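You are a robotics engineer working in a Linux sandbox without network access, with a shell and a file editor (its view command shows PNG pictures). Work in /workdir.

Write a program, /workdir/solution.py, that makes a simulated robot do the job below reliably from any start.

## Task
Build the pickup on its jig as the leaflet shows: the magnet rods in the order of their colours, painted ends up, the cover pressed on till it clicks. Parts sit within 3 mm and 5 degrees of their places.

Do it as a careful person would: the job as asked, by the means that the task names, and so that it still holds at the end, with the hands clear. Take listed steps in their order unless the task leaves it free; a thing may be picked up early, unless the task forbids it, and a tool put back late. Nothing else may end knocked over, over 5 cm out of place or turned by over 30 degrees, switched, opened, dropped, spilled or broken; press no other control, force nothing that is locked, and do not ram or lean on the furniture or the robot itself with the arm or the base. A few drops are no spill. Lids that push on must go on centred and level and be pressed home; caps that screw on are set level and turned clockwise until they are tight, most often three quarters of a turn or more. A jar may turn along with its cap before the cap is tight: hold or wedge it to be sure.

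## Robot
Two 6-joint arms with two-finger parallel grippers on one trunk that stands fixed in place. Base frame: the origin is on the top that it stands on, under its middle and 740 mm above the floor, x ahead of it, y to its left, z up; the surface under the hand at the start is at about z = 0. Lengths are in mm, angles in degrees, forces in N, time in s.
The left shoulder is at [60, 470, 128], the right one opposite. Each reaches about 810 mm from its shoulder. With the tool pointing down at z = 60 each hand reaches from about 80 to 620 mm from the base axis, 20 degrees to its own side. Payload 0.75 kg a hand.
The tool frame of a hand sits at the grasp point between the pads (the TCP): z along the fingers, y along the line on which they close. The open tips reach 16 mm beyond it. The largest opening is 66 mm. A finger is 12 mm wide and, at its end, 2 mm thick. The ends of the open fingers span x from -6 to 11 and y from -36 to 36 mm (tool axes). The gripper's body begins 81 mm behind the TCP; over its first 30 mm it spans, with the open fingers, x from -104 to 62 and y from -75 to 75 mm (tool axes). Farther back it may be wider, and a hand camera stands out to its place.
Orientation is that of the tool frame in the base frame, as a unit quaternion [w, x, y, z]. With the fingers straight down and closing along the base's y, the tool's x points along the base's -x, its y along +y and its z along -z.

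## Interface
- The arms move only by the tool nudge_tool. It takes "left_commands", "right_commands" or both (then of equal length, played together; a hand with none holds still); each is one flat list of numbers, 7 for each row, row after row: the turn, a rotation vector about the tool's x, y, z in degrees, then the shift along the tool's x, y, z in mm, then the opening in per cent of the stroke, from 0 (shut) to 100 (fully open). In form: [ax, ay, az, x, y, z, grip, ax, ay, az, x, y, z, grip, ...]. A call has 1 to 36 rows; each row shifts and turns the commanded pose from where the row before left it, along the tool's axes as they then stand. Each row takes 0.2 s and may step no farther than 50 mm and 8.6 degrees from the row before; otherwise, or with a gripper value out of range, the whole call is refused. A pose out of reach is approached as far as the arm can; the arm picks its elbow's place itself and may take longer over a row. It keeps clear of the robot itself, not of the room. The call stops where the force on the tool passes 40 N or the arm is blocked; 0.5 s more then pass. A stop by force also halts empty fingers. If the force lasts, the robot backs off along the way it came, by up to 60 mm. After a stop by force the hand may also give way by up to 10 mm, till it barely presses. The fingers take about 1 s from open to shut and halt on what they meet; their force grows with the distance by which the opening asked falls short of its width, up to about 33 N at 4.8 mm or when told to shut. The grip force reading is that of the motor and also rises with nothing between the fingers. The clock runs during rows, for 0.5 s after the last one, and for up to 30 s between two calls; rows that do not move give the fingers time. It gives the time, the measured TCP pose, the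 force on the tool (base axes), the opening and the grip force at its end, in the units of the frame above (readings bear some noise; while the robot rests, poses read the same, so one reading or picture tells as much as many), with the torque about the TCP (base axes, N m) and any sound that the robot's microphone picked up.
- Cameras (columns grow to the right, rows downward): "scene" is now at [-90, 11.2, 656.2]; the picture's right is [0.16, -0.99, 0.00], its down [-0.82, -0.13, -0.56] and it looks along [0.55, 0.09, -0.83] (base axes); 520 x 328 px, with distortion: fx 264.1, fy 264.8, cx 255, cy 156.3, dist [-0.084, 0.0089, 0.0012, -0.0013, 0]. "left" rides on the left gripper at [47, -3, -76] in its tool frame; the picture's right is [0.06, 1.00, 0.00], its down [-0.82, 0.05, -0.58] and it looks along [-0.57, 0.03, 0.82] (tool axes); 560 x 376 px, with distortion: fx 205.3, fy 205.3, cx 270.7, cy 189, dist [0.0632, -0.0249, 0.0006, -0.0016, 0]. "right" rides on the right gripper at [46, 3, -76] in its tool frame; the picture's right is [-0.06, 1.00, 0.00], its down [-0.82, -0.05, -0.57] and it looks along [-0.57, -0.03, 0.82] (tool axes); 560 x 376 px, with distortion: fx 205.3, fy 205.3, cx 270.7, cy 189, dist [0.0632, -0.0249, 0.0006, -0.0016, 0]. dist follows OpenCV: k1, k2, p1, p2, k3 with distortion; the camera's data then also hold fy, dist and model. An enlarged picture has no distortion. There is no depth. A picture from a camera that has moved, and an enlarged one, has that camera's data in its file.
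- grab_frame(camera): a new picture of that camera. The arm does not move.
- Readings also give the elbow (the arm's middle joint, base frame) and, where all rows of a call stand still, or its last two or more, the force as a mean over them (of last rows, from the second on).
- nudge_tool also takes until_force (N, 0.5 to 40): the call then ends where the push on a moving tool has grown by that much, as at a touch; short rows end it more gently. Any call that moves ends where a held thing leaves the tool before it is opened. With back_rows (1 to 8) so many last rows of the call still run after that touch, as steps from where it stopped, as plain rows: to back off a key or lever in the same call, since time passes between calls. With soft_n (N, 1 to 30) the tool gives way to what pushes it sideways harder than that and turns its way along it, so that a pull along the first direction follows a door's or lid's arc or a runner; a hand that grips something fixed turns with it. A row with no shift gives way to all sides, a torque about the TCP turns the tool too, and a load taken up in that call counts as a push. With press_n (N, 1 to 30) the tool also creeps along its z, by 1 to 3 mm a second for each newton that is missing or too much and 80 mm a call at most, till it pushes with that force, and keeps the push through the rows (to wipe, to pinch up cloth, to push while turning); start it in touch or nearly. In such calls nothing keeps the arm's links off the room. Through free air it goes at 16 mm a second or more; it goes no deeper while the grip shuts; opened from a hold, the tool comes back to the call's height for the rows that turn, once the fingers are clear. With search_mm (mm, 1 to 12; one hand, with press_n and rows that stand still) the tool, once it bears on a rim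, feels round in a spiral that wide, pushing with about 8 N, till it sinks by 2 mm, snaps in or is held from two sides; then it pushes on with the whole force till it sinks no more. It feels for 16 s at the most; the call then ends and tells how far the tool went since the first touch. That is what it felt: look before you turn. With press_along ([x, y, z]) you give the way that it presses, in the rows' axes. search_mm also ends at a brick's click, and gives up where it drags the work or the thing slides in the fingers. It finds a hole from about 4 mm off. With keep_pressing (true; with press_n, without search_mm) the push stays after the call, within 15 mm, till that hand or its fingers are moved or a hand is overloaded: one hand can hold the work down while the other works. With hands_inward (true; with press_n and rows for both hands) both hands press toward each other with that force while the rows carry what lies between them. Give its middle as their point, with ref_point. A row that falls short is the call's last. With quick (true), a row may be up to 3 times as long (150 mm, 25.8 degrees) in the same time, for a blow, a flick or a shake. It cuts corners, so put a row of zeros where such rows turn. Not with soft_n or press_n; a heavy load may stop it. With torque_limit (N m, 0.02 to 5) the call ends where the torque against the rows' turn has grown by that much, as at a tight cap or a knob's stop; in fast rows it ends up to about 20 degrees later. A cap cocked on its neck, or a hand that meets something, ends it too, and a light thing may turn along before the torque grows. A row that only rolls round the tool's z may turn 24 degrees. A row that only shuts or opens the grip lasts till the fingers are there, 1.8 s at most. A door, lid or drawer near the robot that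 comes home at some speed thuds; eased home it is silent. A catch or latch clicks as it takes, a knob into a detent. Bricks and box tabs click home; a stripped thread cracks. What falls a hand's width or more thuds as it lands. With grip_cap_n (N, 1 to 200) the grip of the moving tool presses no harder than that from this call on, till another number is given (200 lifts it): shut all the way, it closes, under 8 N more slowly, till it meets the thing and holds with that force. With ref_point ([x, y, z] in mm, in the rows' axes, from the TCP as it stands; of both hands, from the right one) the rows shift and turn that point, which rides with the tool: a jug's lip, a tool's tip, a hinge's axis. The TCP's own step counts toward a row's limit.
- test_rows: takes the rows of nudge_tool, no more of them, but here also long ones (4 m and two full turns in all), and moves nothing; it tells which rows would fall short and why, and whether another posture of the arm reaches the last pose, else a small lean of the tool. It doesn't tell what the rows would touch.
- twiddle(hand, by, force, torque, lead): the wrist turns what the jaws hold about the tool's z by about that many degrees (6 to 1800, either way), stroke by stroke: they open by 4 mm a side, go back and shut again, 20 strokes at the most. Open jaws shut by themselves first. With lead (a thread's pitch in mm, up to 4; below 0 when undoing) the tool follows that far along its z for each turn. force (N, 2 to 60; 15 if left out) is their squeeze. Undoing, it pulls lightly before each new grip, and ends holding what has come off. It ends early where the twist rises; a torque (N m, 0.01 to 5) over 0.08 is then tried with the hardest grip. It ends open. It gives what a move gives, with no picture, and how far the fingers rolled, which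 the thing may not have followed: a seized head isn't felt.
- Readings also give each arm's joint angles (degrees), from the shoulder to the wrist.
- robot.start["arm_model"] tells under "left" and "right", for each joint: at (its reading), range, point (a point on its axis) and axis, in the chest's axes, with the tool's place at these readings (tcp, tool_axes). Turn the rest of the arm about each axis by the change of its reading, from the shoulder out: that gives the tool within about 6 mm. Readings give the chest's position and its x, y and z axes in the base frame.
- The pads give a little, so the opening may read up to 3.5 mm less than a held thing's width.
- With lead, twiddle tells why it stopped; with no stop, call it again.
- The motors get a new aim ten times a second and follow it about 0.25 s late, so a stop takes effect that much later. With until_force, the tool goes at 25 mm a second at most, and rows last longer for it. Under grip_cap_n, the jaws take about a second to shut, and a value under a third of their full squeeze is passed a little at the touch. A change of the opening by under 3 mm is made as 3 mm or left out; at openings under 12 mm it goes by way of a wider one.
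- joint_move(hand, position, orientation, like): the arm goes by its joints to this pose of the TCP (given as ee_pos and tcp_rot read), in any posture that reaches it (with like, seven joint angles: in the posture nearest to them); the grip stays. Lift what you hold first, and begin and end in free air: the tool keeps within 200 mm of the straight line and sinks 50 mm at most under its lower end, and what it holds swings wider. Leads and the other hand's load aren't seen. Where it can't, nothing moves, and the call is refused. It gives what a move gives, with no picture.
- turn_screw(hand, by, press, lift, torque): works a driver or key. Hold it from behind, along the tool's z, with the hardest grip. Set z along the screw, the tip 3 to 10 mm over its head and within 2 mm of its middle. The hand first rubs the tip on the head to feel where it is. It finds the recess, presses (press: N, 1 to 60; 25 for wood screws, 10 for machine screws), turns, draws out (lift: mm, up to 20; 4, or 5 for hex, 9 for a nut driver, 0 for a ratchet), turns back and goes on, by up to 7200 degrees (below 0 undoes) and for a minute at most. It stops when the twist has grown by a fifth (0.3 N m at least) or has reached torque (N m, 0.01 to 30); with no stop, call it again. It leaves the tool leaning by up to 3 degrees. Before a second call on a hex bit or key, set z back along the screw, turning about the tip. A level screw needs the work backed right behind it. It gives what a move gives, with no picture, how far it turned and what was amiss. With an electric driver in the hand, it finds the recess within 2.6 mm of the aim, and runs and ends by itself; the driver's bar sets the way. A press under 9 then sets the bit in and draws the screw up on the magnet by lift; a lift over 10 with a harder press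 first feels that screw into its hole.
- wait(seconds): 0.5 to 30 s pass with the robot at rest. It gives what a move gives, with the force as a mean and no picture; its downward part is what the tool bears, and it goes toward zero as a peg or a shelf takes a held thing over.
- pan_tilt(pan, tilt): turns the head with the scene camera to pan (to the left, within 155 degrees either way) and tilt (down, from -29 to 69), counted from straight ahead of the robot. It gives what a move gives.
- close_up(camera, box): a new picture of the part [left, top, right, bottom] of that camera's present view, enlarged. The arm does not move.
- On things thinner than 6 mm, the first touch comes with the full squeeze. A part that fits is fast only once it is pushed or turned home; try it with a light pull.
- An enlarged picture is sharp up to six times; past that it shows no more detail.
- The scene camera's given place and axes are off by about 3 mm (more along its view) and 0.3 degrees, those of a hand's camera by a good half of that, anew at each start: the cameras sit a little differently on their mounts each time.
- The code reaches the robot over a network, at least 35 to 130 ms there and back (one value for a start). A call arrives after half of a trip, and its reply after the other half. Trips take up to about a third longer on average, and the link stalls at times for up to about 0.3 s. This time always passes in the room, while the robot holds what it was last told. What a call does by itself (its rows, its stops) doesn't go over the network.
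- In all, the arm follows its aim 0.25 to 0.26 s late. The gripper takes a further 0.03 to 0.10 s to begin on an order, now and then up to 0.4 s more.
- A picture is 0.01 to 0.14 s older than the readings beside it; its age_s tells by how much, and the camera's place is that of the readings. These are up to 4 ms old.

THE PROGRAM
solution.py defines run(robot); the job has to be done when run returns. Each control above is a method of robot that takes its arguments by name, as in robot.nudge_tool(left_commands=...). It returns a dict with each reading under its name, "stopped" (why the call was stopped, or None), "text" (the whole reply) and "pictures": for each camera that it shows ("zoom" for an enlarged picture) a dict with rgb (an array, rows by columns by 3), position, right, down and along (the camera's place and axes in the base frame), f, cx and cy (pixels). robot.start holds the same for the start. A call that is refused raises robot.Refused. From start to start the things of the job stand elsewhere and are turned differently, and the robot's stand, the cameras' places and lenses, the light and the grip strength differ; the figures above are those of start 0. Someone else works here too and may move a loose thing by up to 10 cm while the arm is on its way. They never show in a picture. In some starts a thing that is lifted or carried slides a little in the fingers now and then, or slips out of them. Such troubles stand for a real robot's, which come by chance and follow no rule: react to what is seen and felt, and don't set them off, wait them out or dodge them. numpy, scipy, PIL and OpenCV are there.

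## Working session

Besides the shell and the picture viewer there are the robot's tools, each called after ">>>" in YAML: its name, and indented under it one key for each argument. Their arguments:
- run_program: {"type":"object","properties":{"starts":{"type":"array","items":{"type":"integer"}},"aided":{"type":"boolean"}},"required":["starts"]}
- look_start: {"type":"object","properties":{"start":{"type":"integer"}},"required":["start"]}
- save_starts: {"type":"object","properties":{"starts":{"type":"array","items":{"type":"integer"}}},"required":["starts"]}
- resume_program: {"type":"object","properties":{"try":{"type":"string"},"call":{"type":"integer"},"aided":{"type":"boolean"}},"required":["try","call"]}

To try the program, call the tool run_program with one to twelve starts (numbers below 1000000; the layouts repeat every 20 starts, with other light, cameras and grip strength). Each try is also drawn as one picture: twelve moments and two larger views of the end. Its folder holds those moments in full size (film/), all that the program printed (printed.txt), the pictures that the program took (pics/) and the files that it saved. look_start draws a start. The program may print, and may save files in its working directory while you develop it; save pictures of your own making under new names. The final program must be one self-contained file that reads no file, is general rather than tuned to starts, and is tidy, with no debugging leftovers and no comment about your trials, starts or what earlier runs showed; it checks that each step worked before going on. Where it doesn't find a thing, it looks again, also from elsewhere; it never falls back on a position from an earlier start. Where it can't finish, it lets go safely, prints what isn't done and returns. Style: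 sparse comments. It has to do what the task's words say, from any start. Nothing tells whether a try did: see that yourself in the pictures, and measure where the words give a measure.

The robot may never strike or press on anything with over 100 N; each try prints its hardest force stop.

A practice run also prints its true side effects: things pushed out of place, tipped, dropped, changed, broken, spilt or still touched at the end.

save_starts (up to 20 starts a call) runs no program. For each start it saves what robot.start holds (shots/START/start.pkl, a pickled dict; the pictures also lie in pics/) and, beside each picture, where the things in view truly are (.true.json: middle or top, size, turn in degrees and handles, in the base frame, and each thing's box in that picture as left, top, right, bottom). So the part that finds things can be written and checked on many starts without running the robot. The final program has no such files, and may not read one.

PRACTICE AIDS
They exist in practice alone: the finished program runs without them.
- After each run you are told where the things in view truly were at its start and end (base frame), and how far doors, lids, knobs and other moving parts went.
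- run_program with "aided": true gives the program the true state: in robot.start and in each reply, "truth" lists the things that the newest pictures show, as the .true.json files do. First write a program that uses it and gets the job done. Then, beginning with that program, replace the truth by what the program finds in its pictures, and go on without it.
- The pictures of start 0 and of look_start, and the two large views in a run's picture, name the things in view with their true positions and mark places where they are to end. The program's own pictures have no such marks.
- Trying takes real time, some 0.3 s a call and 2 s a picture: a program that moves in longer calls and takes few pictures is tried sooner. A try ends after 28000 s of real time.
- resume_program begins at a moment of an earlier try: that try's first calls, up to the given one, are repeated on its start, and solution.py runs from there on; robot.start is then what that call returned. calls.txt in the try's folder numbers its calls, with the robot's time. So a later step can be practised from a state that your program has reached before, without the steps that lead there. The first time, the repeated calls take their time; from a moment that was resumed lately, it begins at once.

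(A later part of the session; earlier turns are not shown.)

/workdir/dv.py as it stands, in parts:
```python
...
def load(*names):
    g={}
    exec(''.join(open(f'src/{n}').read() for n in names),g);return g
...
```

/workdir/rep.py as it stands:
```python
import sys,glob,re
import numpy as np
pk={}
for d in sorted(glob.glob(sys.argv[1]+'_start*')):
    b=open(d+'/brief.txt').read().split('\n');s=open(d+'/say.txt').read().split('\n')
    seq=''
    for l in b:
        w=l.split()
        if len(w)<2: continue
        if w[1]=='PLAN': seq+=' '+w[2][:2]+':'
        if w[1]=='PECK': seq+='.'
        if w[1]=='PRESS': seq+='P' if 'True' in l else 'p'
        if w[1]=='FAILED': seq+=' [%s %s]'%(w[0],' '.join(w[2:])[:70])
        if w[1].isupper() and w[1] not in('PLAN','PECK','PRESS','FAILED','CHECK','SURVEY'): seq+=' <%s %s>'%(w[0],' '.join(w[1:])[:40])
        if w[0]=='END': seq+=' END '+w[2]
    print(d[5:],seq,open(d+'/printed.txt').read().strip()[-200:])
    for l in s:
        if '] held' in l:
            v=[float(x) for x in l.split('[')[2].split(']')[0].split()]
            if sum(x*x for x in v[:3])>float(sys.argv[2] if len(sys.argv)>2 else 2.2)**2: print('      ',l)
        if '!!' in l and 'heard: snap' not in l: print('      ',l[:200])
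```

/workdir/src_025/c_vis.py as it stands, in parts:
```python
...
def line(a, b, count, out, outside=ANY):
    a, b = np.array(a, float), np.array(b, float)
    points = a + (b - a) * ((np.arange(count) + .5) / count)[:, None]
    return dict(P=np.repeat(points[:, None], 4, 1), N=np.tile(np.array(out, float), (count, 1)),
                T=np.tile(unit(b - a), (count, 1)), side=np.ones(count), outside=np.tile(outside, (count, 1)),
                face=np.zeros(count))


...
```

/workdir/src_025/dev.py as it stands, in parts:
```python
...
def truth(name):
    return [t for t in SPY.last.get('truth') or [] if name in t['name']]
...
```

>>> run_program:
  starts: [137,138,147,155,132,133,134,135,136,139,140,141]

```text
start 137: the program ran to its end; ended at 425 s after 288 calls; force stops 0; side effects: none; picture: runs/025_start137/film.png
truly, at the start (base frame, mm): copper base plate middle [230.0, 210.0, 19.0], turned -90.0 degrees; wound bobbin middle [399.0, -75.0, 17.0], turned -21.0 degrees; short magnet rod middle [410.0, 59.0, 18.0], turned -140.0 degrees; medium magnet rod middle [190.0, -23.0, 19.0], turned 68.0 degrees; long magnet rod middle [240.0, -176.0, 20.0], turned -90.0 degrees; long magnet rod middle [300.0, -80.0, 20.0], turned -90.0 degrees; short magnet rod middle [211.0, -120.0, 18.0], turned -122.0 degrees; white pickup cover middle [388.0, 152.0, 16.0], turned 32.0 degrees; pickup jig middle [275.0, 40.0, 26.0], turned -90.0 degrees; brown parts board middle [295.0, 40.0, 9.0], turned -90.0 degrees; pickup leaflet middle [560.0, 40.0, 133.0], turned -90.0 degrees
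truly, at the end (base frame, mm): copper base plate middle [275.0, 39.0, 36.0], turned 90.0 degrees; wound bobbin middle [270.0, 39.0, 45.0], turned -90.0 degrees; short magnet rod middle [275.0, 23.0, 46.0], turned 154.0 degrees; medium magnet rod middle [275.0, 13.0, 47.0], turned 79.0 degrees; long magnet rod middle [275.0, 44.0, 48.0], turned -129.0 degrees; long magnet rod middle [275.0, 34.0, 48.0], turned -20.0 degrees; short magnet rod middle [275.0, 65.0, 46.0], turned -162.0 degrees; medium magnet rod middle [275.0, 55.0, 47.0], turned -84.0 degrees; white pickup cover middle [275.0, 39.0, 47.0], turned 90.0 degrees; pickup jig middle [275.0, 40.0, 26.0], turned -90.0 degrees; brown parts board middle [295.0, 40.0, 9.0], turned -90.0 degrees; pickup leaflet middle [560.0, 40.0, 133.0], turned -90.0 degrees

start 138: the program ran to its end; ended at 460 s after 292 calls; force stops 0; side effects: none; picture: runs/025_start138/film.png
truly, at the start (base frame, mm): copper base plate middle [130.0, 210.0, 19.0], turned -90.0 degrees; wound bobbin middle [275.0, 17.0, 17.0], turned 0.0 degrees; short magnet rod middle [204.0, 120.0, 18.0], turned -131.0 degrees; white pickup cover middle [322.0, 256.0, 16.0], turned 73.0 degrees; pickup leaflet middle [460.0, 40.0, 133.0], turned -90.0 degrees; brown parts board middle [195.0, 40.0, 9.0], turned -90.0 degrees; pickup jig middle [175.0, 40.0, 26.0], turned -90.0 degrees
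truly, at the end (base frame, mm): copper base plate middle [175.0, 40.0, 36.0], turned -90.0 degrees; wound bobbin middle [170.0, 40.0, 45.0], turned -90.0 degrees; short magnet rod middle [175.0, 65.0, 46.0], turned -77.0 degrees; medium magnet rod middle [175.0, 14.0, 47.0], turned -32.0 degrees; long magnet rod middle [175.0, 45.0, 48.0], turned 1.0 degrees; long magnet rod middle [175.0, 34.0, 48.0], turned -18.0 degrees; short magnet rod middle [175.0, 24.0, 46.0], turned 43.0 degrees; medium magnet rod middle [175.0, 55.0, 47.0], turned -105.0 degrees; white pickup cover middle [175.0, 40.0, 47.0], turned -90.0 degrees; pickup leaflet middle [460.0, 40.0, 133.0], turned -90.0 degrees; pickup jig middle [175.0, 40.0, 26.0], turned -90.0 degrees; brown parts board middle [195.0, 40.0, 9.0], turned -90.0 degrees

start 147: the program ran to its end; ended at 423 s after 290 calls; force stops 0; side effects: none; picture: runs/025_start147/film.png
truly, at the start (base frame, mm): copper base plate middle [130.0, 210.0, 19.0], turned -90.0 degrees; wound bobbin middle [315.0, 6.0, 17.0], turned -61.0 degrees; short magnet rod middle [278.0, 177.0, 18.0], turned 151.0 degrees; white pickup cover middle [332.0, 258.0, 14.0], turned -106.0 degrees
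truly, at the end (base frame, mm): copper base plate middle [175.0, 39.0, 36.0], turned -90.0 degrees; wound bobbin middle [170.0, 39.0, 45.0], turned -90.0 degrees; short magnet rod middle [175.0, 65.0, 46.0], turned -179.0 degrees; medium magnet rod middle [175.0, 13.0, 47.0], turned -104.0 degrees; long magnet rod middle [175.0, 44.0, 48.0], turned -146.0 degrees; long magnet rod middle [175.0, 34.0, 48.0], turned -1.0 degrees; short magnet rod middle [175.0, 24.0, 46.0], turned 47.0 degrees; medium magnet rod middle [175.0, 55.0, 47.0], turned -162.0 degrees; white pickup cover middle [175.0, 39.0, 47.0], turned 90.0 degrees; pickup leaflet middle [463.0, 40.0, 133.0], turned -91.0 degrees; pickup jig middle [175.0, 39.0, 26.0], turned -90.0 degrees; brown parts board middle [195.0, 40.0, 9.0], turned -90.0 degrees

start 155: the program ran to its end; ended at 420 s after 279 calls; force stops 0; side effects: none; picture: runs/025_start155/film.png
truly, at the start (base frame, mm): copper base plate middle [230.0, 160.0, 19.0], turned -90.0 degrees; wound bobbin middle [407.0, 0.0, 17.0], turned -144.0 degrees; medium magnet rod middle [377.0, -250.0, 19.0], turned 34.0 degrees; long magnet rod middle [240.0, -226.0, 20.0], turned -90.0 degrees; long magnet rod middle [300.0, -130.0, 20.0], turned -90.0 degrees; short magnet rod middle [157.0, -171.0, 9.0], turned 146.0 degrees; medium magnet rod middle [232.0, -266.0, 19.0], turned 152.0 degrees; white pickup cover middle [385.0, 84.0, 16.0], turned -19.0 degrees; pickup jig middle [275.0, -10.0, 26.0], turned -90.0 degrees; brown parts board middle [295.0, -10.0, 9.0], turned -90.0 degrees; pickup leaflet middle [560.0, -10.0, 133.0], turned -90.0 degrees
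truly, at the end (base frame, mm): copper base plate middle [275.0, -11.0, 36.0], turned -90.0 degrees; wound bobbin middle [270.0, -11.0, 45.0], turned -90.0 degrees; short magnet rod middle [275.0, -27.0, 46.0], turned 62.0 degrees; medium magnet rod middle [275.0, -37.0, 47.0], turned 67.0 degrees; long magnet rod middle [275.0, -6.0, 48.0], turned 16.0 degrees; long magnet rod middle [275.0, -16.0, 48.0], turned -16.0 degrees; short magnet rod middle [275.0, 15.0, 46.0], turned -118.0 degrees; medium magnet rod middle [275.0, 5.0, 47.0], turned 129.0 degrees; white pickup cover middle [275.0, -11.0, 47.0], turned -90.0 degrees; pickup jig middle [275.0, -11.0, 26.0], turned -90.0 degrees; brown parts board middle [295.0, -10.0, 9.0], turned -90.0 degrees; pickup leaflet middle [560.0, -10.0, 133.0], turned -90.0 degrees

start 132: the program ran to its end; ended at 433 s after 282 calls; force stops 0; side effects: none; picture: runs/025_start132/film.png
truly, at the start (base frame, mm): copper base plate middle [130.0, 160.0, 19.0], turned -90.0 degrees; wound bobbin middle [301.0, 49.0, 17.0], turned -152.0 degrees; short magnet rod middle [250.0, -232.0, 18.0], turned -71.0 degrees; medium magnet rod middle [180.0, -95.0, 19.0], turned 110.0 degrees; long magnet rod middle [140.0, -226.0, 20.0], turned -90.0 degrees; long magnet rod middle [200.0, -130.0, 20.0], turned -90.0 degrees; short magnet rod middle [152.0, -152.0, 18.0], turned 152.0 degrees; white pickup cover middle [295.0, 131.0, 16.0], turned 127.0 degrees; pickup leaflet middle [464.0, -2.0, 133.0], turned -89.0 degrees; pickup jig middle [175.0, -10.0, 26.0], turned -90.0 degrees; brown parts board middle [195.0, -10.0, 9.0], turned -90.0 degrees
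truly, at the end (base frame, mm): copper base plate middle [175.0, -11.0, 36.0], turned -90.0 degrees; wound bobbin middle [170.0, -11.0, 45.0], turned -90.0 degrees; short magnet rod middle [175.0, 15.0, 46.0], turned -109.0 degrees; medium magnet rod middle [176.0, -37.0, 47.0], turned 70.0 degrees; long magnet rod middle [175.0, -6.0, 48.0], turned -4.0 degrees; long magnet rod middle [175.0, -16.0, 48.0], turned -120.0 degrees; short magnet rod middle [175.0, -27.0, 46.0], turned 105.0 degrees; medium magnet rod middle [175.0, 4.0, 47.0], turned 168.0 degrees; white pickup cover middle [176.0, -11.0, 47.0], turned 90.0 degrees; pickup leaflet middle [464.0, -2.0, 133.0], turned -89.0 degrees; pickup jig middle [175.0, -11.0, 26.0], turned -90.0 degrees; brown parts board middle [195.0, -10.0, 9.0], turned -90.0 degrees

start 133: the program ran to its end; ended at 436 s after 308 calls; force stops 0; side effects: none; picture: runs/025_start133/film.png
truly, at the start (base frame, mm): copper base plate middle [130.0, 160.0, 19.0], turned -90.0 degrees; wound bobbin middle [195.0, 160.0, 17.0], turned -90.0 degrees; short magnet rod middle [295.0, -44.0, 18.0], turned -101.0 degrees; long magnet rod middle [140.0, -226.0, 20.0], turned -90.0 degrees; long magnet rod middle [200.0, -130.0, 20.0], turned -90.0 degrees; white pickup cover middle [289.0, 111.0, 16.0], turned -60.0 degrees; pickup leaflet middle [452.0, -131.0, 133.0], turned -91.0 degrees; pickup jig middle [175.0, -10.0, 26.0], turned -90.0 degrees; brown parts board middle [195.0, -10.0, 9.0], turned -90.0 degrees
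truly, at the end (base frame, mm): copper base plate middle [175.0, -11.0, 36.0], turned -90.0 degrees; wound bobbin middle [170.0, -11.0, 45.0], turned -90.0 degrees; short magnet rod middle [175.0, -27.0, 46.0], turned -135.0 degrees; medium magnet rod middle [175.0, -37.0, 47.0], turned -167.0 degrees; long magnet rod middle [175.0, -6.0, 48.0], turned 2.0 degrees; long magnet rod middle [175.0, -17.0, 48.0], turned -119.0 degrees; short magnet rod middle [175.0, 15.0, 46.0], turned 109.0 degrees; medium magnet rod middle [175.0, 4.0, 47.0], turned -162.0 degrees; white pickup cover middle [175.0, -11.0, 47.0], turned -90.0 degrees; pickup leaflet middle [452.0, -131.0, 133.0], turned -91.0 degrees; pickup jig middle [175.0, -11.0, 26.0], turned -90.0 degrees; brown parts board middle [195.0, -10.0, 9.0], turned -90.0 degrees

start 134: the program ran to its end; ended at 455 s after 298 calls; force stops 1, the hardest at 43 N; side effects: none; picture: runs/025_start134/film.png
truly, at the start (base frame, mm): copper base plate middle [130.0, 210.0, 19.0], turned -90.0 degrees; wound bobbin middle [270.0, 179.0, 17.0], turned -50.0 degrees; short magnet rod middle [227.0, -44.0, 18.0], turned -29.0 degrees; medium magnet rod middle [283.0, -193.0, 19.0], turned -109.0 degrees; long magnet rod middle [200.0, -80.0, 20.0], turned -90.0 degrees; short magnet rod middle [335.0, -245.0, 9.0], turned 108.0 degrees; white pickup cover middle [281.0, -12.0, 16.0], turned -14.0 degrees; pickup leaflet middle [463.0, 70.0, 133.0], turned -89.0 degrees; brown parts board middle [195.0, 40.0, 9.0], turned -90.0 degrees; pickup jig middle [175.0, 40.0, 26.0], turned -90.0 degrees
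truly, at the end (base frame, mm): copper base plate middle [175.0, 41.0, 36.0], turned -90.0 degrees; wound bobbin middle [170.0, 41.0, 45.0], turned -90.0 degrees; short magnet rod middle [175.0, 25.0, 46.0], turned 16.0 degrees; medium magnet rod middle [175.0, 15.0, 47.0], turned -17.0 degrees; long magnet rod middle [175.0, 46.0, 48.0], turned -147.0 degrees; long magnet rod middle [175.0, 35.0, 48.0], turned -21.0 degrees; short magnet rod middle [175.0, 67.0, 46.0], turned -134.0 degrees; medium magnet rod middle [175.0, 56.0, 47.0], turned -104.0 degrees; white pickup cover middle [175.0, 41.0, 47.0], turned -90.0 degrees; pickup leaflet middle [463.0, 70.0, 133.0], turned -89.0 degrees; pickup jig middle [175.0, 40.0, 26.0], turned -90.0 degrees; brown parts board middle [195.0, 40.0, 9.0], turned -90.0 degrees

start 135: the program ran to its end; ended at 436 s after 291 calls; force stops 0; side effects: none; picture: runs/025_start135/film.png
truly, at the start (base frame, mm): copper base plate middle [230.0, 160.0, 19.0], turned -90.0 degrees; wound bobbin middle [407.0, 0.0, 17.0], turned -144.0 degrees; medium magnet rod middle [377.0, -250.0, 19.0], turned 34.0 degrees; long magnet rod middle [240.0, -226.0, 20.0], turned -90.0 degrees; long magnet rod middle [300.0, -130.0, 20.0], turned -90.0 degrees; short magnet rod middle [157.0, -171.0, 9.0], turned 146.0 degrees; medium magnet rod middle [232.0, -266.0, 19.0], turned 152.0 degrees; white pickup cover middle [385.0, 84.0, 16.0], turned -19.0 degrees; pickup jig middle [275.0, -10.0, 26.0], turned -90.0 degrees; brown parts board middle [295.0, -10.0, 9.0], turned -90.0 degrees; pickup leaflet middle [560.0, -10.0, 133.0], turned -90.0 degrees
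truly, at the end (base frame, mm): copper base plate middle [275.0, -11.0, 36.0], turned -90.0 degrees; wound bobbin middle [270.0, -11.0, 45.0], turned -90.0 degrees; short magnet rod middle [275.0, -26.0, 46.0], turned 56.0 degrees; medium magnet rod middle [275.0, -37.0, 47.0], turned 45.0 degrees; long magnet rod middle [275.0, -6.0, 48.0], turned 15.0 degrees; long magnet rod middle [275.0, -16.0, 48.0], turned -15.0 degrees; short magnet rod middle [275.0, 15.0, 46.0], turned -124.0 degrees; medium magnet rod middle [275.0, 5.0, 47.0], turned 124.0 degrees; white pickup cover middle [275.0, -11.0, 47.0], turned -90.0 degrees; pickup jig middle [275.0, -10.0, 26.0], turned -90.0 degrees; brown parts board middle [295.0, -10.0, 9.0], turned -90.0 degrees; pickup leaflet middle [560.0, -10.0, 133.0], turned -90.0 degrees

start 136: the program ran to its end; ended at 458 s after 292 calls; force stops 0; side effects: none; picture: runs/025_start136/film.png
truly, at the start (base frame, mm): copper base plate middle [180.0, 160.0, 19.0], turned -90.0 degrees; wound bobbin middle [320.0, 0.0, 17.0], turned 94.0 degrees; short magnet rod middle [322.0, -77.0, 18.0], turned 125.0 degrees; long magnet rod middle [190.0, -226.0, 20.0], turned -90.0 degrees; long magnet rod middle [250.0, -130.0, 20.0], turned -90.0 degrees; short magnet rod middle [205.0, -120.0, 18.0], turned 11.0 degrees; white pickup cover middle [341.0, 213.0, 16.0], turned -125.0 degrees; pickup leaflet middle [497.0, -39.0, 133.0], turned -92.0 degrees; pickup jig middle [225.0, -10.0, 26.0], turned -90.0 degrees; brown parts board middle [245.0, -10.0, 9.0], turned -90.0 degrees
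truly, at the end (base frame, mm): copper base plate middle [226.0, -11.0, 36.0], turned -90.0 degrees; wound bobbin middle [220.0, -11.0, 45.0], turned -90.0 degrees; short magnet rod middle [225.0, -27.0, 46.0], turned 163.0 degrees; medium magnet rod middle [225.0, -37.0, 47.0], turned 64.0 degrees; long magnet rod middle [225.0, -6.0, 48.0], turned -134.0 degrees; long magnet rod middle [225.0, -16.0, 48.0], turned -12.0 degrees; short magnet rod middle [225.0, 15.0, 46.0], turned -11.0 degrees; medium magnet rod middle [225.0, 5.0, 47.0], turned -25.0 degrees; white pickup cover middle [226.0, -11.0, 47.0], turned 90.0 degrees; pickup leaflet middle [497.0, -39.0, 133.0], turned -92.0 degrees; pickup jig middle [225.0, -11.0, 26.0], turned -90.0 degrees; brown parts board middle [245.0, -10.0, 9.0], turned -90.0 degrees

start 139: the program ran to its end; ended at 429 s after 286 calls; force stops 0; side effects: none; picture: runs/025_start139/film.png
truly, at the start (base frame, mm): copper base plate middle [130.0, 160.0, 19.0], turned -90.0 degrees; wound bobbin middle [261.0, 46.0, 17.0], turned -89.0 degrees; short magnet rod middle [241.0, -127.0, 18.0], turned 51.0 degrees; white pickup cover middle [256.0, -63.0, 16.0], turned 66.0 degrees; pickup leaflet middle [454.0, 27.0, 133.0], turned -88.0 degrees; brown parts board middle [195.0, -10.0, 9.0], turned -90.0 degrees; pickup jig middle [175.0, -10.0, 26.0], turned -90.0 degrees
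truly, at the end (base frame, mm): copper base plate middle [176.0, -9.0, 36.0], turned -90.0 degrees; wound bobbin middle [170.0, -9.0, 45.0], turned -90.0 degrees; short magnet rod middle [175.0, -25.0, 46.0], turned 17.0 degrees; medium magnet rod middle [175.0, -35.0, 47.0], turned 72.0 degrees; long magnet rod middle [175.0, -4.0, 48.0], turned 1.0 degrees; long magnet rod middle [175.0, -14.0, 48.0], turned -122.0 degrees; short magnet rod middle [175.0, 17.0, 46.0], turned -47.0 degrees; medium magnet rod middle [175.0, 6.0, 47.0], turned -135.0 degrees; white pickup cover middle [176.0, -9.0, 47.0], turned 90.0 degrees; pickup leaflet middle [454.0, 27.0, 133.0], turned -88.0 degrees; brown parts board middle [195.0, -10.0, 9.0], turned -90.0 degrees; pickup jig middle [175.0, -9.0, 26.0], turned -90.0 degrees

start 140: the program ran to its end; ended at 424 s after 284 calls; force stops 0; side effects: none; picture: runs/025_start140/film.png
truly, at the start (base frame, mm): copper base plate middle [230.0, 210.0, 19.0], turned -90.0 degrees; wound bobbin middle [309.0, 248.0, 17.0], turned 111.0 degrees; medium magnet rod middle [216.0, 93.0, 19.0], turned 142.0 degrees; long magnet rod middle [240.0, -176.0, 20.0], turned -90.0 degrees; long magnet rod middle [300.0, -80.0, 20.0], turned -90.0 degrees; short magnet rod middle [195.0, 75.0, 18.0], turned 113.0 degrees; medium magnet rod middle [269.0, -249.0, 10.0], turned -146.0 degrees; white pickup cover middle [413.0, 196.0, 16.0], turned 135.0 degrees; pickup jig middle [275.0, 40.0, 26.0], turned -90.0 degrees; brown parts board middle [295.0, 40.0, 9.0], turned -90.0 degrees; pickup leaflet middle [560.0, 40.0, 133.0], turned -90.0 degrees
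truly, at the end (base frame, mm): copper base plate middle [276.0, 39.0, 36.0], turned 90.0 degrees; wound bobbin middle [270.0, 39.0, 45.0], turned -90.0 degrees; short magnet rod middle [275.0, 24.0, 46.0], turned 164.0 degrees; medium magnet rod middle [275.0, 55.0, 47.0], turned 86.0 degrees; long magnet rod middle [275.0, 44.0, 48.0], turned -120.0 degrees; long magnet rod middle [275.0, 34.0, 48.0], turned -76.0 degrees; short magnet rod middle [275.0, 65.0, 46.0], turned 130.0 degrees; medium magnet rod middle [276.0, 13.0, 47.0], turned -3.0 degrees; white pickup cover middle [276.0, 39.0, 47.0], turned 90.0 degrees; pickup jig middle [275.0, 39.0, 26.0], turned -90.0 degrees; brown parts board middle [295.0, 40.0, 9.0], turned -90.0 degrees; pickup leaflet middle [560.0, 40.0, 133.0], turned -90.0 degrees

start 141: the program ran to its end; ended at 404 s after 291 calls; force stops 0; side effects: none; picture: runs/025_start141/film.png
truly, at the start (base frame, mm): copper base plate middle [130.0, 210.0, 19.0], turned -90.0 degrees; wound bobbin middle [295.0, 80.0, 17.0], turned -60.0 degrees; short magnet rod middle [253.0, -39.0, 18.0], turned -179.0 degrees; long magnet rod middle [200.0, -80.0, 20.0], turned -90.0 degrees; short magnet rod middle [261.0, -228.0, 18.0], turned -27.0 degrees; white pickup cover middle [196.0, 256.0, 16.0], turned 28.0 degrees; pickup leaflet middle [463.0, 27.0, 133.0], turned -89.0 degrees; pickup jig middle [175.0, 40.0, 26.0], turned -90.0 degrees; brown parts board middle [195.0, 40.0, 9.0], turned -90.0 degrees
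truly, at the end (base frame, mm): copper base plate middle [175.0, 39.0, 36.0], turned -90.0 degrees; wound bobbin middle [170.0, 39.0, 45.0], turned -90.0 degrees; short magnet rod middle [175.0, 23.0, 46.0], turned -165.0 degrees; medium magnet rod middle [175.0, 13.0, 47.0], turned -106.0 degrees; long magnet rod middle [175.0, 44.0, 48.0], turned -153.0 degrees; long magnet rod middle [175.0, 34.0, 48.0], turned -33.0 degrees; short magnet rod middle [175.0, 65.0, 46.0], turned -47.0 degrees; medium magnet rod middle [175.0, 54.0, 47.0], turned 7.0 degrees; white pickup cover middle [175.0, 39.0, 47.0], turned 90.0 degrees; pickup leaflet middle [463.0, 27.0, 133.0], turned -89.0 degrees; pickup jig middle [175.0, 39.0, 26.0], turned -90.0 degrees; brown parts board middle [195.0, 40.0, 9.0], turned -90.0 degrees
```

```bash
cd /workdir && python3 rep.py runs/025; cp solution.py good_025.py
```

```text
025_start132  pl:. bo:. re:. re:.. ye:. ye:. bl:. bl:. co:..P END 432.6 
025_start133  pl:. bo:. re:. re:. ye:. ye:.. bl:. bl:. co:..pP END 435.5 
025_start134  pl:. bo:. re:.. re:. ye:.. ye:. bl:. bl:. co:...P END 454.4 
       [292 444s]    !! nudge_tool None stops so far: 1, the hardest at 43 N
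       [293 445s]    !! nudge_tool None stops so far: 1, the hardest at 43 N
       [294 448s]    !! nudge_tool None stops so far: 1, the hardest at 43 N
       [295 449s]    !! nudge_tool None stops so far: 1, the hardest at 43 N
       [296 450s]    !! joint_move None stops so far: 1, the hardest at 43 N
       [298 454s]    !! nudge_tool None stops so far: 1, the hardest at 43 N
025_start135  pl:. bo:. re:. re:. ye:. ye:.. bl:. bl:. co:.P END 435.9 
025_start136  pl:. bo:. re:.. re:. ye:. ye:. bl:. bl:. co:.P END 458.2 
025_start137  pl:. bo:. re:. re:. ye:. ye:. bl:. bl:. co:.P END 424.5 
025_start138  pl:. bo:. re:. re:. ye:. ye:. bl:. bl:. co:.P END 460.2 
       [43 48s] held plate [-0.49 -0.01 -2.62 -0.1   1.02 -0.12] 0.78
025_start139  pl:. bo:. re:. re:. ye:. ye:. bl:. bl:. co:..P END 428.7 
       [268 402s] held cover [ 1.22 -0.05  2.01  0.39 -6.28 -0.13] 0.58
025_start140  pl:. bo:. re:. re:. ye:. ye:. bl:. bl:. co:.P END 423.6 
025_start141  pl:. bo:. re:. re:. ye:. ye:. bl:. bl:. co:..P END 404.4 
025_start147  pl:. bo:. re:. re:. ye:. ye:.. bl:. bl:. co: <261 FALLEN [328.2 257.5 13.1] 24:0.62 24:0.6> <261 REPLAN 23.6 12.7 [11.9 19.9 2.1]>.P END 423.1 
025_start155  pl:. bo:. re:. re:. ye:. ye:. bl:. bl:. co:.P END 419.5 
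```

View /workdir/runs/025_start147/film.png

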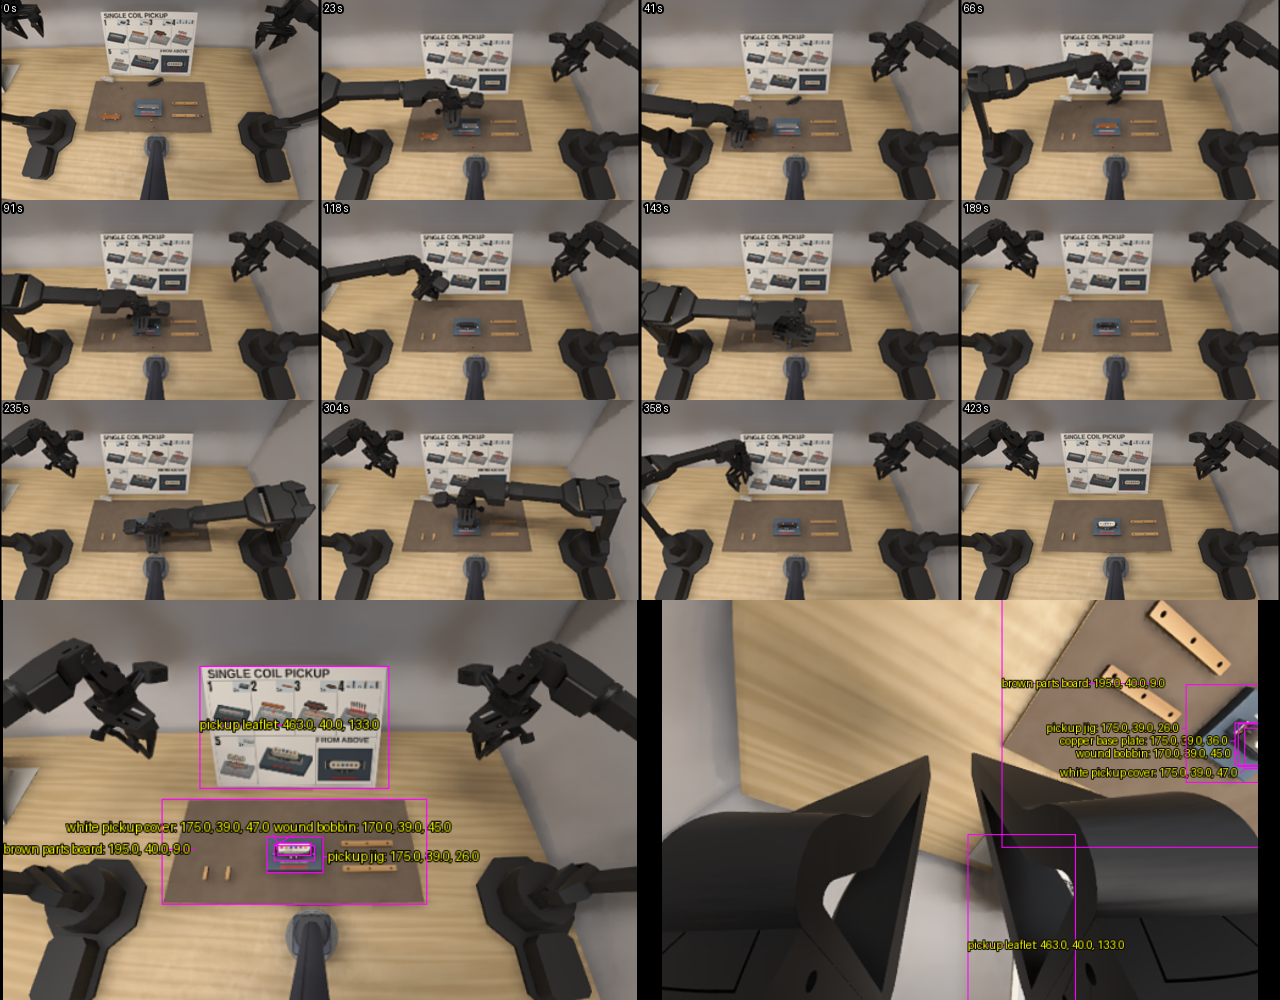

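```bash
cd /workdir && ls; ls runs/004_start0 runs/005_start10 runs/025_start147 | head -40; cat sv1.py; python3 -c "
import json;print(json.load(open('runs/004_start0/truth.json'))[:3] if isinstance(json.load(open('runs/004_start0/truth.json')),list) else str(json.load(open('runs/004_start0/truth.json')))[:800])"
```

```text
aims.py
cal1.pkl
cal1.py
cal2.py
capfit.py
capfit2.py
col.py
dv.py
ed.py
ff.py
fing.py
fing2.py
fitjig.py
fitparts.py
fm.py
fm2.py
fr1.py
fr2.py
fr3.py
fr4.py
good_017.py
good_018.py
good_025.py
hc.py
jc.py
jc2.py
jc3.py
jl.py
jt.py
jt2.py
jt3.py
kin.py
kin_body.txt
lag.py
lib0.py
mk.sh
mont.py
pics
plt.py
rep.py
runs
shots
sl.py
slip.py
solution.py
src
src_017
src_018
src_022a
src_023
src_025
start0
sv0.py
sv1.py
sv2.py
vis0.py
vis1.py
runs/004_start0:
calls.txt
film
film.png
pics
printed.txt
solution.py
truth.json

runs/005_start10:
calls.txt
film
film.png
pics
printed.txt
solution.py
truth.json

runs/025_start147:
brief.txt
calls.txt
film
film.png
log.pkl
o0014_survey_plate.jpg
o0015_survey_bobbin.jpg
o0016_survey_cover.jpg
o0017_survey_cover.jpg
o0021_jig_jig.jpg
o0023_jig_jig.jpg
o0025_jig_jig.jpg
o0029_jig_jig.jpg
o0031_jig_jig.jpg
o0033_jig_jig.jpg
o0036_see_plate.jpg
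o0038_see_plate.jpg
o0042_see_plate.jpg
o0046_held_plate.jpg
o0049_base_jig.jpg
o0049_held_plate.jpg
from dv import *
import time
G=load('a_geo.py','b_arm.py','c_vis.py','d_parts.py','e_find.py')
class NS: pass
S=NS();S.__dict__.update(G)
DIRS=sorted(glob.glob('runs/00[45]_start*'),key=lambda d:int(d.split('start')[1]))
TR=[]
G['trace']=lambda *a:TR.append(a)
class Fake:
    """renders close-ups out of the saved ones"""
    def __init__(s,scene,zooms):
        s.scene=pic(scene);s.V=[S.View(s.scene)]+[S.View(pic(f)) for f in sorted(zooms,key=lambda f:json.load(open(f[:-3]+'json'))['f'])]
    def pan_tilt(s,**k): pass
    def grab_frame(s,**k): return dict(pictures=dict(scene=s.scene))
    def close_up(s,camera,box):
        p=s.scene;k=520/(box[2]-box[0]);f=p['f']*k;c=(np.array([p['cx'],p['cy']])-box[:2])*k
        u,v=np.meshgrid(np.arange(520.),np.arange(327.));d=np.stack([(u-c[0])/f,(v-c[1])/f],-1)
        out=np.zeros((327,520,3),np.float32)
        for w in s.V:
            uv=d*w.f+w.centre;ok=w.shows(uv);out[ok]=w.sample(uv,w.rgb.astype(np.float32))[ok]
        return dict(pictures=dict(zoom=dict(p,rgb=np.clip(out,0,255).astype(np.uint8),f=f,cx=c[0],cy=c[1],dist=None)))
def fakes(d):
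    """one fake head for each survey of a run"""
    L,P=run_data(d);out=[]
    for e in L:
        if e['kind']=='call' and e['args'].get('camera')=='scene':
            if e['name']=='grab_frame': out.append([P[e['n']],[]])
            elif out: out[-1][1].append(P[e['n']])
    return [Fake(*o) for o in out if len(o[1])>=9]
if __name__=='__main__':
  ims=[]
  for d in ([DIRS[int(a)] for a in sys.argv[1:]] or DIRS):
    t0=time.time();T=json.load(open(d+'/truth.json'));TR.clear()
    s=S.Survey(S.Head(Fake(d+'/pics/003_scene.png',glob.glob(d+'/pics/00[4-9]_zoom.png')),56),350,None,[]);out=[d[9:],''.join(c[0] for c in s.order())]
    J=s.jig;tj=[t for t in T if 'jig' in t['name']][0];e0=J[:2,3]-tj['centre'][:2]
    tl=[t for t in T if 'leaflet' in t['name']][0];out+=['leaf',S.at(S.inv(s.leaflet),tl['centre']+np.r_[e0,0])[:2].round(),round(S.heading(s.leaflet),1),tl['yaw']]
    out+=['jig',e0.round(),round(S.heading(J)+90,1)]
    for part in (S.PLATE,S.BOBBIN,S.COVER):
        t=[t for t in T if part.name in t['name']][0];n=len(TR)
        f=s.find(part)
        if not f: out+=['\n   MISSING',part.name];continue
        M=f[0].pose;c=S.at(M,(part.low+part.high)/2);da=(S.heading(M)-t['yaw']+180)%360-180
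        if part is not S.BOBBIN: da=(da+90)%180-90
        out+=['|',part.name[0],(c-t['centre']-np.r_[e0,0]).round().astype(int).tolist(),round(da),[round(float(a[-1]),2) for a in TR[n:]]]
    for rod in S.RODS.values():
        ts=[t for t in T if t['name'].startswith(dict(red='short',yellow='medium',blue='long')[rod.colour])]
        f=s.rods(rod)
        if len(f)!=len(ts): out+=[rod.colour[0]+str(len(f))+'/'+str(len(ts))]
        for x in f:
            e=min((x.pose[:3,3]-np.r_[t['centre'][:2]+e0,t['foot_top_z'][0]] for t in ts),key=S.norm)
            if S.norm(e)>3.5: out+=[e.round(),x.pose[:3,3].round()]
    print(*out)
[{'name': 'copper base plate', 'centre': [230.0, 210.0, 19.0], 'size': [88.0, 20.0, 2.0], 'yaw': -90.0, 'tilt': 0, 'foot_top_z': [18.0, 20.0]}, {'name': 'wound bobbin', 'centre': [309.0, 248.0, 17.0], 'size': [88.0, 30.0, 15.0], 'yaw': 111.0, 'tilt': 0, 'foot_top_z': [9.0, 24.0]}, {'name': 'medium magnet rod', 'centre': [216.0, 93.0, 19.0], 'size': [5.0, 5.0, 20.0], 'yaw': 142.0, 'tilt': 0, 'foot_top_z': [9.0, 29.0]}]
```

```bash
cd /workdir && cat src/x_fall.py src/x_drop.py src/x_aided.py dv.py; grep -n "SURVEY" runs/025_start*/brief.txt runs/017_start*/brief.txt | cut -c1-260
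```

```text
# dev: forces the fallbacks
def fall_build(self):
    job, todo = self, {'plate', 'jig'}
    home = Job.bring_home
    def bring(s, part, seat):
        arm = s.arm
        if part is PLATE and 'plate' in todo:
            todo.remove('plate')
            pts = np.vstack([t.top() for t in s.loose] + [Thing(JIG, s.jig).top(), Thing(PLATE, s.origin @ s.held.pose).top()])[:, :2]
            P = s.origin @ s.held.pose
            C = [shift(x, y, -P[2, 3] + s.survey.ground(P[:3, 3] + [x, y, 0]) + 5) @ P @ turn(z=20) for x in range(-40, 90, 10) for y in range(-80, 60, 10)]
            C = [c for c in C if np.ptp(s.survey.ground(Thing(PLATE, c).top())) == 0 and arm.strain(c @ inv(s.held.pose)) < 1]
            c = max(C, key=lambda c: norm(Thing(PLATE, c).top()[:, None, :2] - pts).min())
            trace('DROP', c[:3, 3])
            arm.travel(c @ inv(s.held.pose), 2)
            s.release(); arm.rise()
            raise Failed('dropped')
        if part is BOBBIN and 'jig' in todo:
            todo.remove('jig')
            d = shift(20, 55) @ s.jig @ turn(z=10) @ inv(s.jig)
            s.jig = d @ s.jig
            for a in s.arms: a.jig = d @ a.jig
        if part is COVER:
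            arm.snapped = False
            s.insert(seat, 13, 14, 3, clear=6)
            return
        home(s, part, seat)
    Job.bring_home = bring
    rods = Survey.rods
    Survey.rods = lambda s, rod: [] if rod.colour == 'red' and isinstance(s.look.__self__, Head) else rods(s, rod)
    for arm in self.arms:
        arm.anchor(arm.rest)
    for arm in self.arms[::-1]:
        self.persist(self.engage, arm)
    for part, x in (PLATE, 0), (BOBBIN, 0), (RODS['red'], HOLES[0]), (RODS['red'], HOLES[4]), (COVER, 0):
        self.persist(self.fit_part, part, shift(x, 0, part.seat))
Job.build = fall_build

# dev: lets the held part slip out at a random moment
DROPS = dict(bobbin=1, cover=0, plate=0)
ONLY = (PLATE, BOBBIN)
def drop_build(self):
    rng = np.random.default_rng(int(abs(sum(self.robot.start['left_joint angles'])) * 100))
    job, left, fuse = self, dict(DROPS), [None]
    play = Arm.play
    def dropping(arm, aims, **o):
        if job.held is not None and arm.opening == 0 and left.get(job.held.part.name, 0) and job.holds():
            if fuse[0] is None:
                fuse[0] = rng.choice([2, 2, 3, 3, 4, 4, 5])
            fuse[0] -= 1
            if fuse[0] < 0:
                fuse[0] = None
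                left[job.held.part.name] -= 1
                Arm.play = play
                try:
                    if norm(arm.chain.fk(aims[-1])[:2, 3] - arm.chain.fk(arm.q)[:2, 3]) > 40:
                        arm.play(aims[:max(1, int(len(aims) * rng.uniform(.4, .8)))])
                    else:
                        arm.move(shift(*rng.normal(0, 6, 2), rng.uniform(3, 10)) @ arm.pose() @ turn(y=rng.normal(0, 4)) @ turn(x=rng.normal(0, 4)))
                    trace('DROP', job.held.part.name, at(inv(job.jig), (arm.pose() @ job.held.pose)[:3, 3]))
                    arm.opening = job.span + 8
                    arm.play([arm.aim] * 3)
                finally:
                    Arm.play = dropping
                raise Failed('dropped')
        return play(arm, aims, **o)
    Arm.play = dropping
    look_round = Job.look_round
    def looking(s, *a):
        look_round(s, *a)
        for t in s.robot.grab_frame(camera='scene').get('truth') or []:
            if ('bobbin' in t['name'] or 'cover' in t['name'] or 'plate' in t['name']):
                note('truth', truth=t)
                if t['tilt'] > 2: trace('TRUTH', t['name'], t['centre'], t['yaw'], t['tilt'])
    Job.look_round = looking
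    for arm in self.arms:
        arm.anchor(arm.rest)
    for arm in self.arms[::-1]:
        self.persist(self.engage, arm)
    for part in ONLY:
        self.persist(self.fit_part, part, shift(0, 0, part.seat))
Job.build = drop_build

def aided_survey(self):
    self.robot.pan_tilt(pan=0, tilt=56)
    self.robot.grab_frame(camera='scene')
    T = self.robot.last['truth']
    rng = np.random.default_rng(int(self.robot.t * 10))
    err = shift(*rng.normal(size=2) * 2.5)
    self.loose = []
    for t in T:
        M = shift(*t['centre'][:2], t['foot_top_z'][0]) @ turn(z=t['yaw'])
        if 'jig' in t['name']:
            if self.jig is None: self.jig = err @ shift(z=BAR - M[2, 3]) @ M
            J = M
    for t in T:
        M = shift(*t['centre'][:2], t['foot_top_z'][0]) @ turn(z=t['yaw'])
        part = {'short': RODS['red'], 'medium': RODS['yellow'], 'long': RODS['blue']}.get(t['name'].split()[0]) or \
               {'plate': PLATE, 'bobbin': BOBBIN, 'cover': COVER}.get(t['name'].split()[-1].replace('baseplate', 'plate'))
        if part is None: continue
        if part is BOBBIN: M = M @ shift(y=5.5)
        if 33 < M[2, 3] < 42 and np.abs(at(inv(J), M[:3, 3])[:2] / [30, 4]).max() < 1: continue
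        if t['tilt'] > 3: say('TILTED', t)
        self.loose.append(Thing(part, err @ M @ turn(z=rng.normal() * 2)))
    say('SURVEY', [(t.part.name, *t.pose[:3, 3].round().tolist()) for t in self.loose])
Job.survey = aided_survey
import pickle,json,glob,sys
import numpy as np, cv2
np.set_printoptions(precision=2,suppress=True,linewidth=200)
def load(*names):
    g={}
    exec(''.join(open(f'src/{n}').read() for n in names),g);return g
def pic(path):
    p=json.load(open(path.replace('.png','.json')));p['rgb']=cv2.imread(path)[...,::-1].copy();return p
def qR(q):
    from scipy.spatial.transform import Rotation as Rot
    return Rot.from_quat([q[1],q[2],q[3],q[0]]).as_matrix()
def overlay(v,model,M,own=(),k=1,im=None):
    P,uv,n,seen=v.layout(model,M,own);d,f=v.edges(uv,n,model['outside'],2)
    if im is None: im=cv2.resize(v.rgb,None,fx=k,fy=k,interpolation=cv2.INTER_CUBIC)
    for p,s,ok in zip(uv,seen,f&(np.abs(d)<1)):
        if s: cv2.circle(im,tuple(int(round(x*16)) for x in ((p+.5)*k-.5)),16,(0,255,0) if ok else (255,0,255),-1,cv2.LINE_AA,4)
    return im
from mont import mont
def run_data(d):
    """log entries and a map from my call number to picture file"""
    L=pickle.load(open(d+'/log.pkl','rb'))
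    files=sorted((f for f in glob.glob(d+'/pics/*.png') if '/000_' not in f),key=lambda f:int(f.split('/')[-1].split('_')[0]))
    ns=[e['n'] for e in L if e['kind']=='call' and e['name'] in('close_up','grab_frame')]
    return L,dict(zip(ns,files))
def views(d,S):
    """(log entry, hand, View) for each traced view of a run"""
    L,P=run_data(d);cam={e['n']:e['args']['camera'] for e in L if e['kind']=='call' and e['name'] in('close_up','grab_frame')}
    for e in L:
        if e['kind']=='view' and e['n'] in P:
            v=S.View(pic(P[e['n']]));v.cam=e['cam'];v.tool=e['tool'];v.blocks=e['blocks']
            if 'hidden' in e: v.hidden=np.unpackbits(e['hidden'])[:v.hidden.size].reshape(v.hidden.shape)
            yield e,cam[e['n']],v
runs/025_start132/brief.txt:1:16 SURVEY pla[133, 162, 18] bob[306, 46, 9] cov[299, 133, 9] red[252, -231, 9] red[154, -151, 9] yel[115, -264, 9] yel[182, -94, 9] blu[203, -129, 9] blu[142, -225, 9]
runs/025_start133/brief.txt:1:16 SURVEY pla[135, 159, 18] bob[205, 158, 9] cov[295, 109, 9] red[300, -47, 9] red[104, 97, 9] yel[71, -264, 0] yel[85, -121, 9] blu[205, -133, 9] blu[144, -230, 9]
runs/025_start134/brief.txt:1:16 SURVEY pla[127, 213, 18] bob[271, 185, 9] cov[278, -10, 9] red[223, -42, 9] red[331, -242, 0] yel[279, -191, 9] yel[18, -180, 0] blu[197, -78, 9] blu[136, -174, 9]
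runs/025_start135/brief.txt:1:16 SURVEY pla[231, 161, 18] bob[410, -1, 9] cov[385, 86, 9] red[399, -77, 9] red[159, -169, 0] yel[378, -246, 9] yel[234, -263, 9] blu[243, -223, 9] blu[302, -127, 9]
runs/025_start136/brief.txt:1:16 SURVEY pla[180, 160, 18] bob[316, 1, 9] cov[340, 214, 9] red[207, -119, 9] red[324, -75, 9] yel[134, -216, 9] yel[157, -83, 9] blu[194, -226, 9] blu[253, -129, 9]
runs/025_start137/brief.txt:1:16 SURVEY pla[232, 207, 18] bob[400, -72, 9] cov[388, 148, 9] red[211, -120, 9] red[409, 56, 9] yel[191, -24, 9] yel[152, -243, 0] blu[240, -176, 9] blu[300, -81, 9]
runs/025_start138/brief.txt:1:16 SURVEY pla[132, 211, 18] bob[276, 21, 9] cov[330, 260, 0] red[205, 120, 9] red[98, -110, 9] yel[75, -205, 9] yel[52, 207, 0] blu[140, -177, 9] blu[201, -81, 9]
runs/025_start139/brief.txt:1:16 SURVEY pla[131, 160, 18] bob[268, 45, 9] cov[258, -65, 9] red[243, -129, 9] red[98, 0, 9] yel[73, -282, 9] yel[156, 96, 9] blu[202, -132, 9] blu[141, -229, 9]
runs/025_start140/brief.txt:1:16 SURVEY pla[226, 216, 18] bob[299, 252, 9] cov[408, 203, 9] red[379, 57, 9] red[191, 81, 9] yel[266, -242, 0] yel[212, 99, 9] blu[297, -73, 9] blu[237, -170, 9]
runs/025_start141/brief.txt:1:16 SURVEY pla[128, 213, 18] bob[296, 86, 9] cov[194, 259, 9] red[258, -222, 9] red[250, -35, 9] yel[110, -100, 9] yel[55, -224, 0] blu[139, -171, 9] blu[198, -75, 9]
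runs/025_start147/brief.txt:1:17 SURVEY pla[124, 214, 18] bob[313, 14, 9] cov[330, 265, 0] red[271, 182, 9] red[80, 17, 9] yel[134, -198, 9] yel[108, 27, 9] blu[196, -75, 9] blu[136, -171, 9]
runs/025_start155/brief.txt:1:16 SURVEY pla[231, 165, 18] bob[411, 0, 9] cov[387, 88, 9] red[399, -76, 9] red[158, -168, 0] yel[378, -246, 9] yel[232, -262, 9] blu[301, -126, 9] blu[241, -223, 9]
runs/017_start105/brief.txt:1:16 SURVEY red[267, 80, 9]0 red[251, -254, 0]0 yel[278, -226, 9]0 yel[161, -160, 9]0 blu[196, -82, 9]0 blu[136, -178, 9]0 pla[126, 208, 18]0 bob[202, 199, 9]0 cov[281, 253, 9]0
runs/017_start106/brief.txt:1:18 SURVEY red[346, -51, 9]0 red[180, -14, 9]0 yel[332, -192, 9]0 yel[197, -110, 9]0 blu[299, -72, 9]0 blu[239, -168, 9]0 pla[229, 218, 18]0 bob[366, 116, 9]0 cov[376, 254, 9]0
runs/017_start108/brief.txt:1:18 SURVEY red[279, -160, 9]0 red[395, -203, 9]0 yel[318, -197, 9]0 yel[186, 81, 9]0 blu[299, -127, 9]0 blu[239, -223, 9]0 pla[229, 163, 18]0 bob[378, -66, 9]0 cov[405, 95, 9]0
runs/017_start108/brief.txt:7:79 SURVEY red[279, -160, 9]0 red[395, -203, 9]0 yel[318, -197, 9]0 yel[186, 81, 9]0 blu[239, -223, 9]0 blu[299, -127, 9]0 bob[394, 27, 9]0 cov[405, 95, 9]0
runs/017_start109/brief.txt:1:16 SURVEY red[211, -109, 9]0 red[351, 48, 9]0 yel[185, -96, 9]0 yel[258, -160, 9]0 blu[232, -180, 9]0 blu[292, -85, 9]0 pla[222, 203, 18]0 bob[366, -55, 9]0 cov[286, 141, 9]0
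runs/017_start110/brief.txt:1:16 SURVEY red[140, -25, 9]0 red[384, 17, 0]0 yel[118, -195, 9]0 yel[161, -72, 9]0 blu[249, -80, 9]0 blu[189, -176, 9]0 pla[180, 209, 18]0 bob[317, 135, 9]0 cov[348, 255, 9]0
runs/017_start110/brief.txt:22:189 SURVEY red[141, -25, 9]0 red[384, 17, 0]0 yel[118, -195, 9]0 yel[161, -72, 9]0 blu[249, -81, 9]0 blu[189, -176, 9]0 cov[348, 255, 9]0
runs/017_start110/brief.txt:52:445 SURVEY cov[222, 45, 52]0
runs/017_start111/brief.txt:1:16 SURVEY red[165, -60, 9]0 red[235, 22, 9]0 yel[273, -246, 9]0 yel[163, -22, 9]0 blu[248, -182, 9]0 blu[188, -278, 9]0 pla[178, 109, 18]0 bob[353, -61, 9]0 cov[324, -159, 9]0
runs/017_start112/brief.txt:1:16 SURVEY red[248, -236, 9]0 red[150, -155, 9]0 yel[111, -269, 9]0 yel[178, -99, 9]0 blu[199, -134, 9]0 blu[138, -230, 9]0 pla[129, 158, 18]0 bob[302, 41, 9]0 cov[295, 128, 9]0
runs/017_start113/brief.txt:1:16 SURVEY red[299, -48, 9]0 red[107, 92, 9]0 yel[72, -258, 9]0 yel[88, -121, 9]0 blu[205, -133, 9]0 blu[146, -228, 9]0 pla[138, 154, 18]0 bob[207, 153, 9]0 cov[294, 104, 9]0
runs/017_start114/brief.txt:1:16 SURVEY red[335, -243, 0]0 red[228, -43, 9]0 yel[283, -192, 9]0 yel[23, -182, 0]0 blu[201, -79, 9]0 blu[141, -175, 9]0 pla[131, 211, 18]0 bob[275, 183, 9]0 cov[282, -11, 9]0
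runs/017_start115/brief.txt:1:16 SURVEY red[406, -80, 9]0 red[164, -172, 0]0 yel[385, -251, 9]0 yel[239, -267, 9]0 blu[308, -130, 9]0 blu[248, -227, 9]0 pla[237, 161, 18]0 bob[418, -3, 9]0 cov[393, 85, 9]0
runs/017_start116/brief.txt:1:19 SURVEY red[324, -77, 9]0 red[207, -121, 9]0 yel[133, -217, 9]0 yel[157, -84, 9]0 blu[252, -131, 9]0 blu[192, -227, 9]0 pla[185, 162, 12]3 bob[317, -1, 9]0 cov[343, 213, 9]0
runs/017_start119/brief.txt:1:16 SURVEY red[237, -133, 9]0 red[92, -3, 9]0 yel[151, 92, 9]0 yel[68, -286, 9]0 blu[196, -136, 9]0 blu[135, -232, 9]0 pla[126, 157, 18]0 bob[262, 41, 9]0 cov[252, -68, 9]0
```

```bash
cd /workdir && cat > dist.py <<'E'
import json,glob,numpy as np,cv2
D=sorted(glob.glob('runs/00[45]_start*'),key=lambda d:int(d.split('start')[1]))[:20]
im=np.full((1200,1500,3),255,np.uint8)
def px(x,y): return (int(750-2*y),int(600-2*x))
cv2.rectangle(im,px(150,280),px(-110,-280),(120,120,120),1)
cv2.rectangle(im,px(40,62),px(-40,-62),(120,0,0),1)
rows=[]
for k,d in enumerate(D):
    T=json.load(open(d+'/truth.json'));J=np.array([t for t in T if 'jig' in t['name']][0]['centre'])
    L=[t for t in T if 'leaflet' in t['name']][0]
    cv2.line(im,px(L['centre'][0]-J[0]-96,L['centre'][1]-J[1]+210),px(L['centre'][0]-J[0]-96,L['centre'][1]-J[1]-210),(200,200,200),1)
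    cv2.circle(im,px(-J[0],-J[1]),8,(0,0,0),1)
    for t in T:
        c=np.array(t['centre'])-J
        if 'rod' in t['name']:
            col=dict(short=(0,0,255),medium=(0,200,220),long=(255,0,0))[t['name'].split()[0]]
            cv2.circle(im,px(*c[:2]),5,col,-1);cv2.putText(im,str(k),px(c[0],c[1]-4),0,.4,col)
            if 'long' not in t['name']:
                e=max(abs(c[0]-20)-130,abs(c[1])-280);rows.append((abs(e),e,k,t['name'],t['centre'],t['tilt']))
        elif 'bobbin' in t['name'] or 'cover' in t['name']:
            a=np.radians(t['yaw']);u=np.array([np.cos(a),np.sin(a)])*t['size'][0]/2
            col=(0,0,0) if 'bobbin' in t['name'] else (0,160,0)
            cv2.line(im,px(*(c[:2]+u)),px(*(c[:2]-u)),col,2);cv2.putText(im,str(k),px(*c[:2]),0,.4,col)
for r in sorted(rows)[:14]: print(r[1:])
print(len(rows),sum(r[1]>0 for r in rows))
cv2.imwrite('pics/dist.png',im[150:1150])
E
python3 dist.py
```

```text
(np.float64(-1.0), 13, 'medium magnet rod', [66.0, -257.0, 19.0], 0)
(np.float64(-4.0), 10, 'medium magnet rod', [119.0, -195.0, 19.0], 0)
(np.float64(-8.0), 19, 'medium magnet rod', [73.0, -279.0, 19.0], 0)
(np.float64(8.0), 15, 'short magnet rod', [157.0, -171.0, 9.0], 0)
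(np.float64(9.0), 0, 'medium magnet rod', [269.0, -249.0, 10.0], 0)
(np.float64(9.0), 1, 'medium magnet rod', [56.0, -230.0, 10.0], 0)
(np.float64(-10.0), 18, 'medium magnet rod', [75.0, -204.0, 19.0], 0)
(np.float64(10.0), 10, 'short magnet rod', [385.0, 18.0, 9.0], 0)
(np.float64(10.0), 14, 'short magnet rod', [335.0, -245.0, 9.0], 0)
(np.float64(-11.0), 3, 'medium magnet rod', [76.0, -86.0, 19.0], 0)
(np.float64(-12.0), 1, 'short magnet rod', [261.0, -228.0, 18.0], 0)
(np.float64(13.0), 5, 'short magnet rod', [255.0, -253.0, 9.0], 0)
(np.float64(13.0), 17, 'medium magnet rod', [152.0, -244.0, 10.0], 0)
(np.float64(14.0), 3, 'medium magnet rod', [91.0, -254.0, 10.0], 0)
79 10
```

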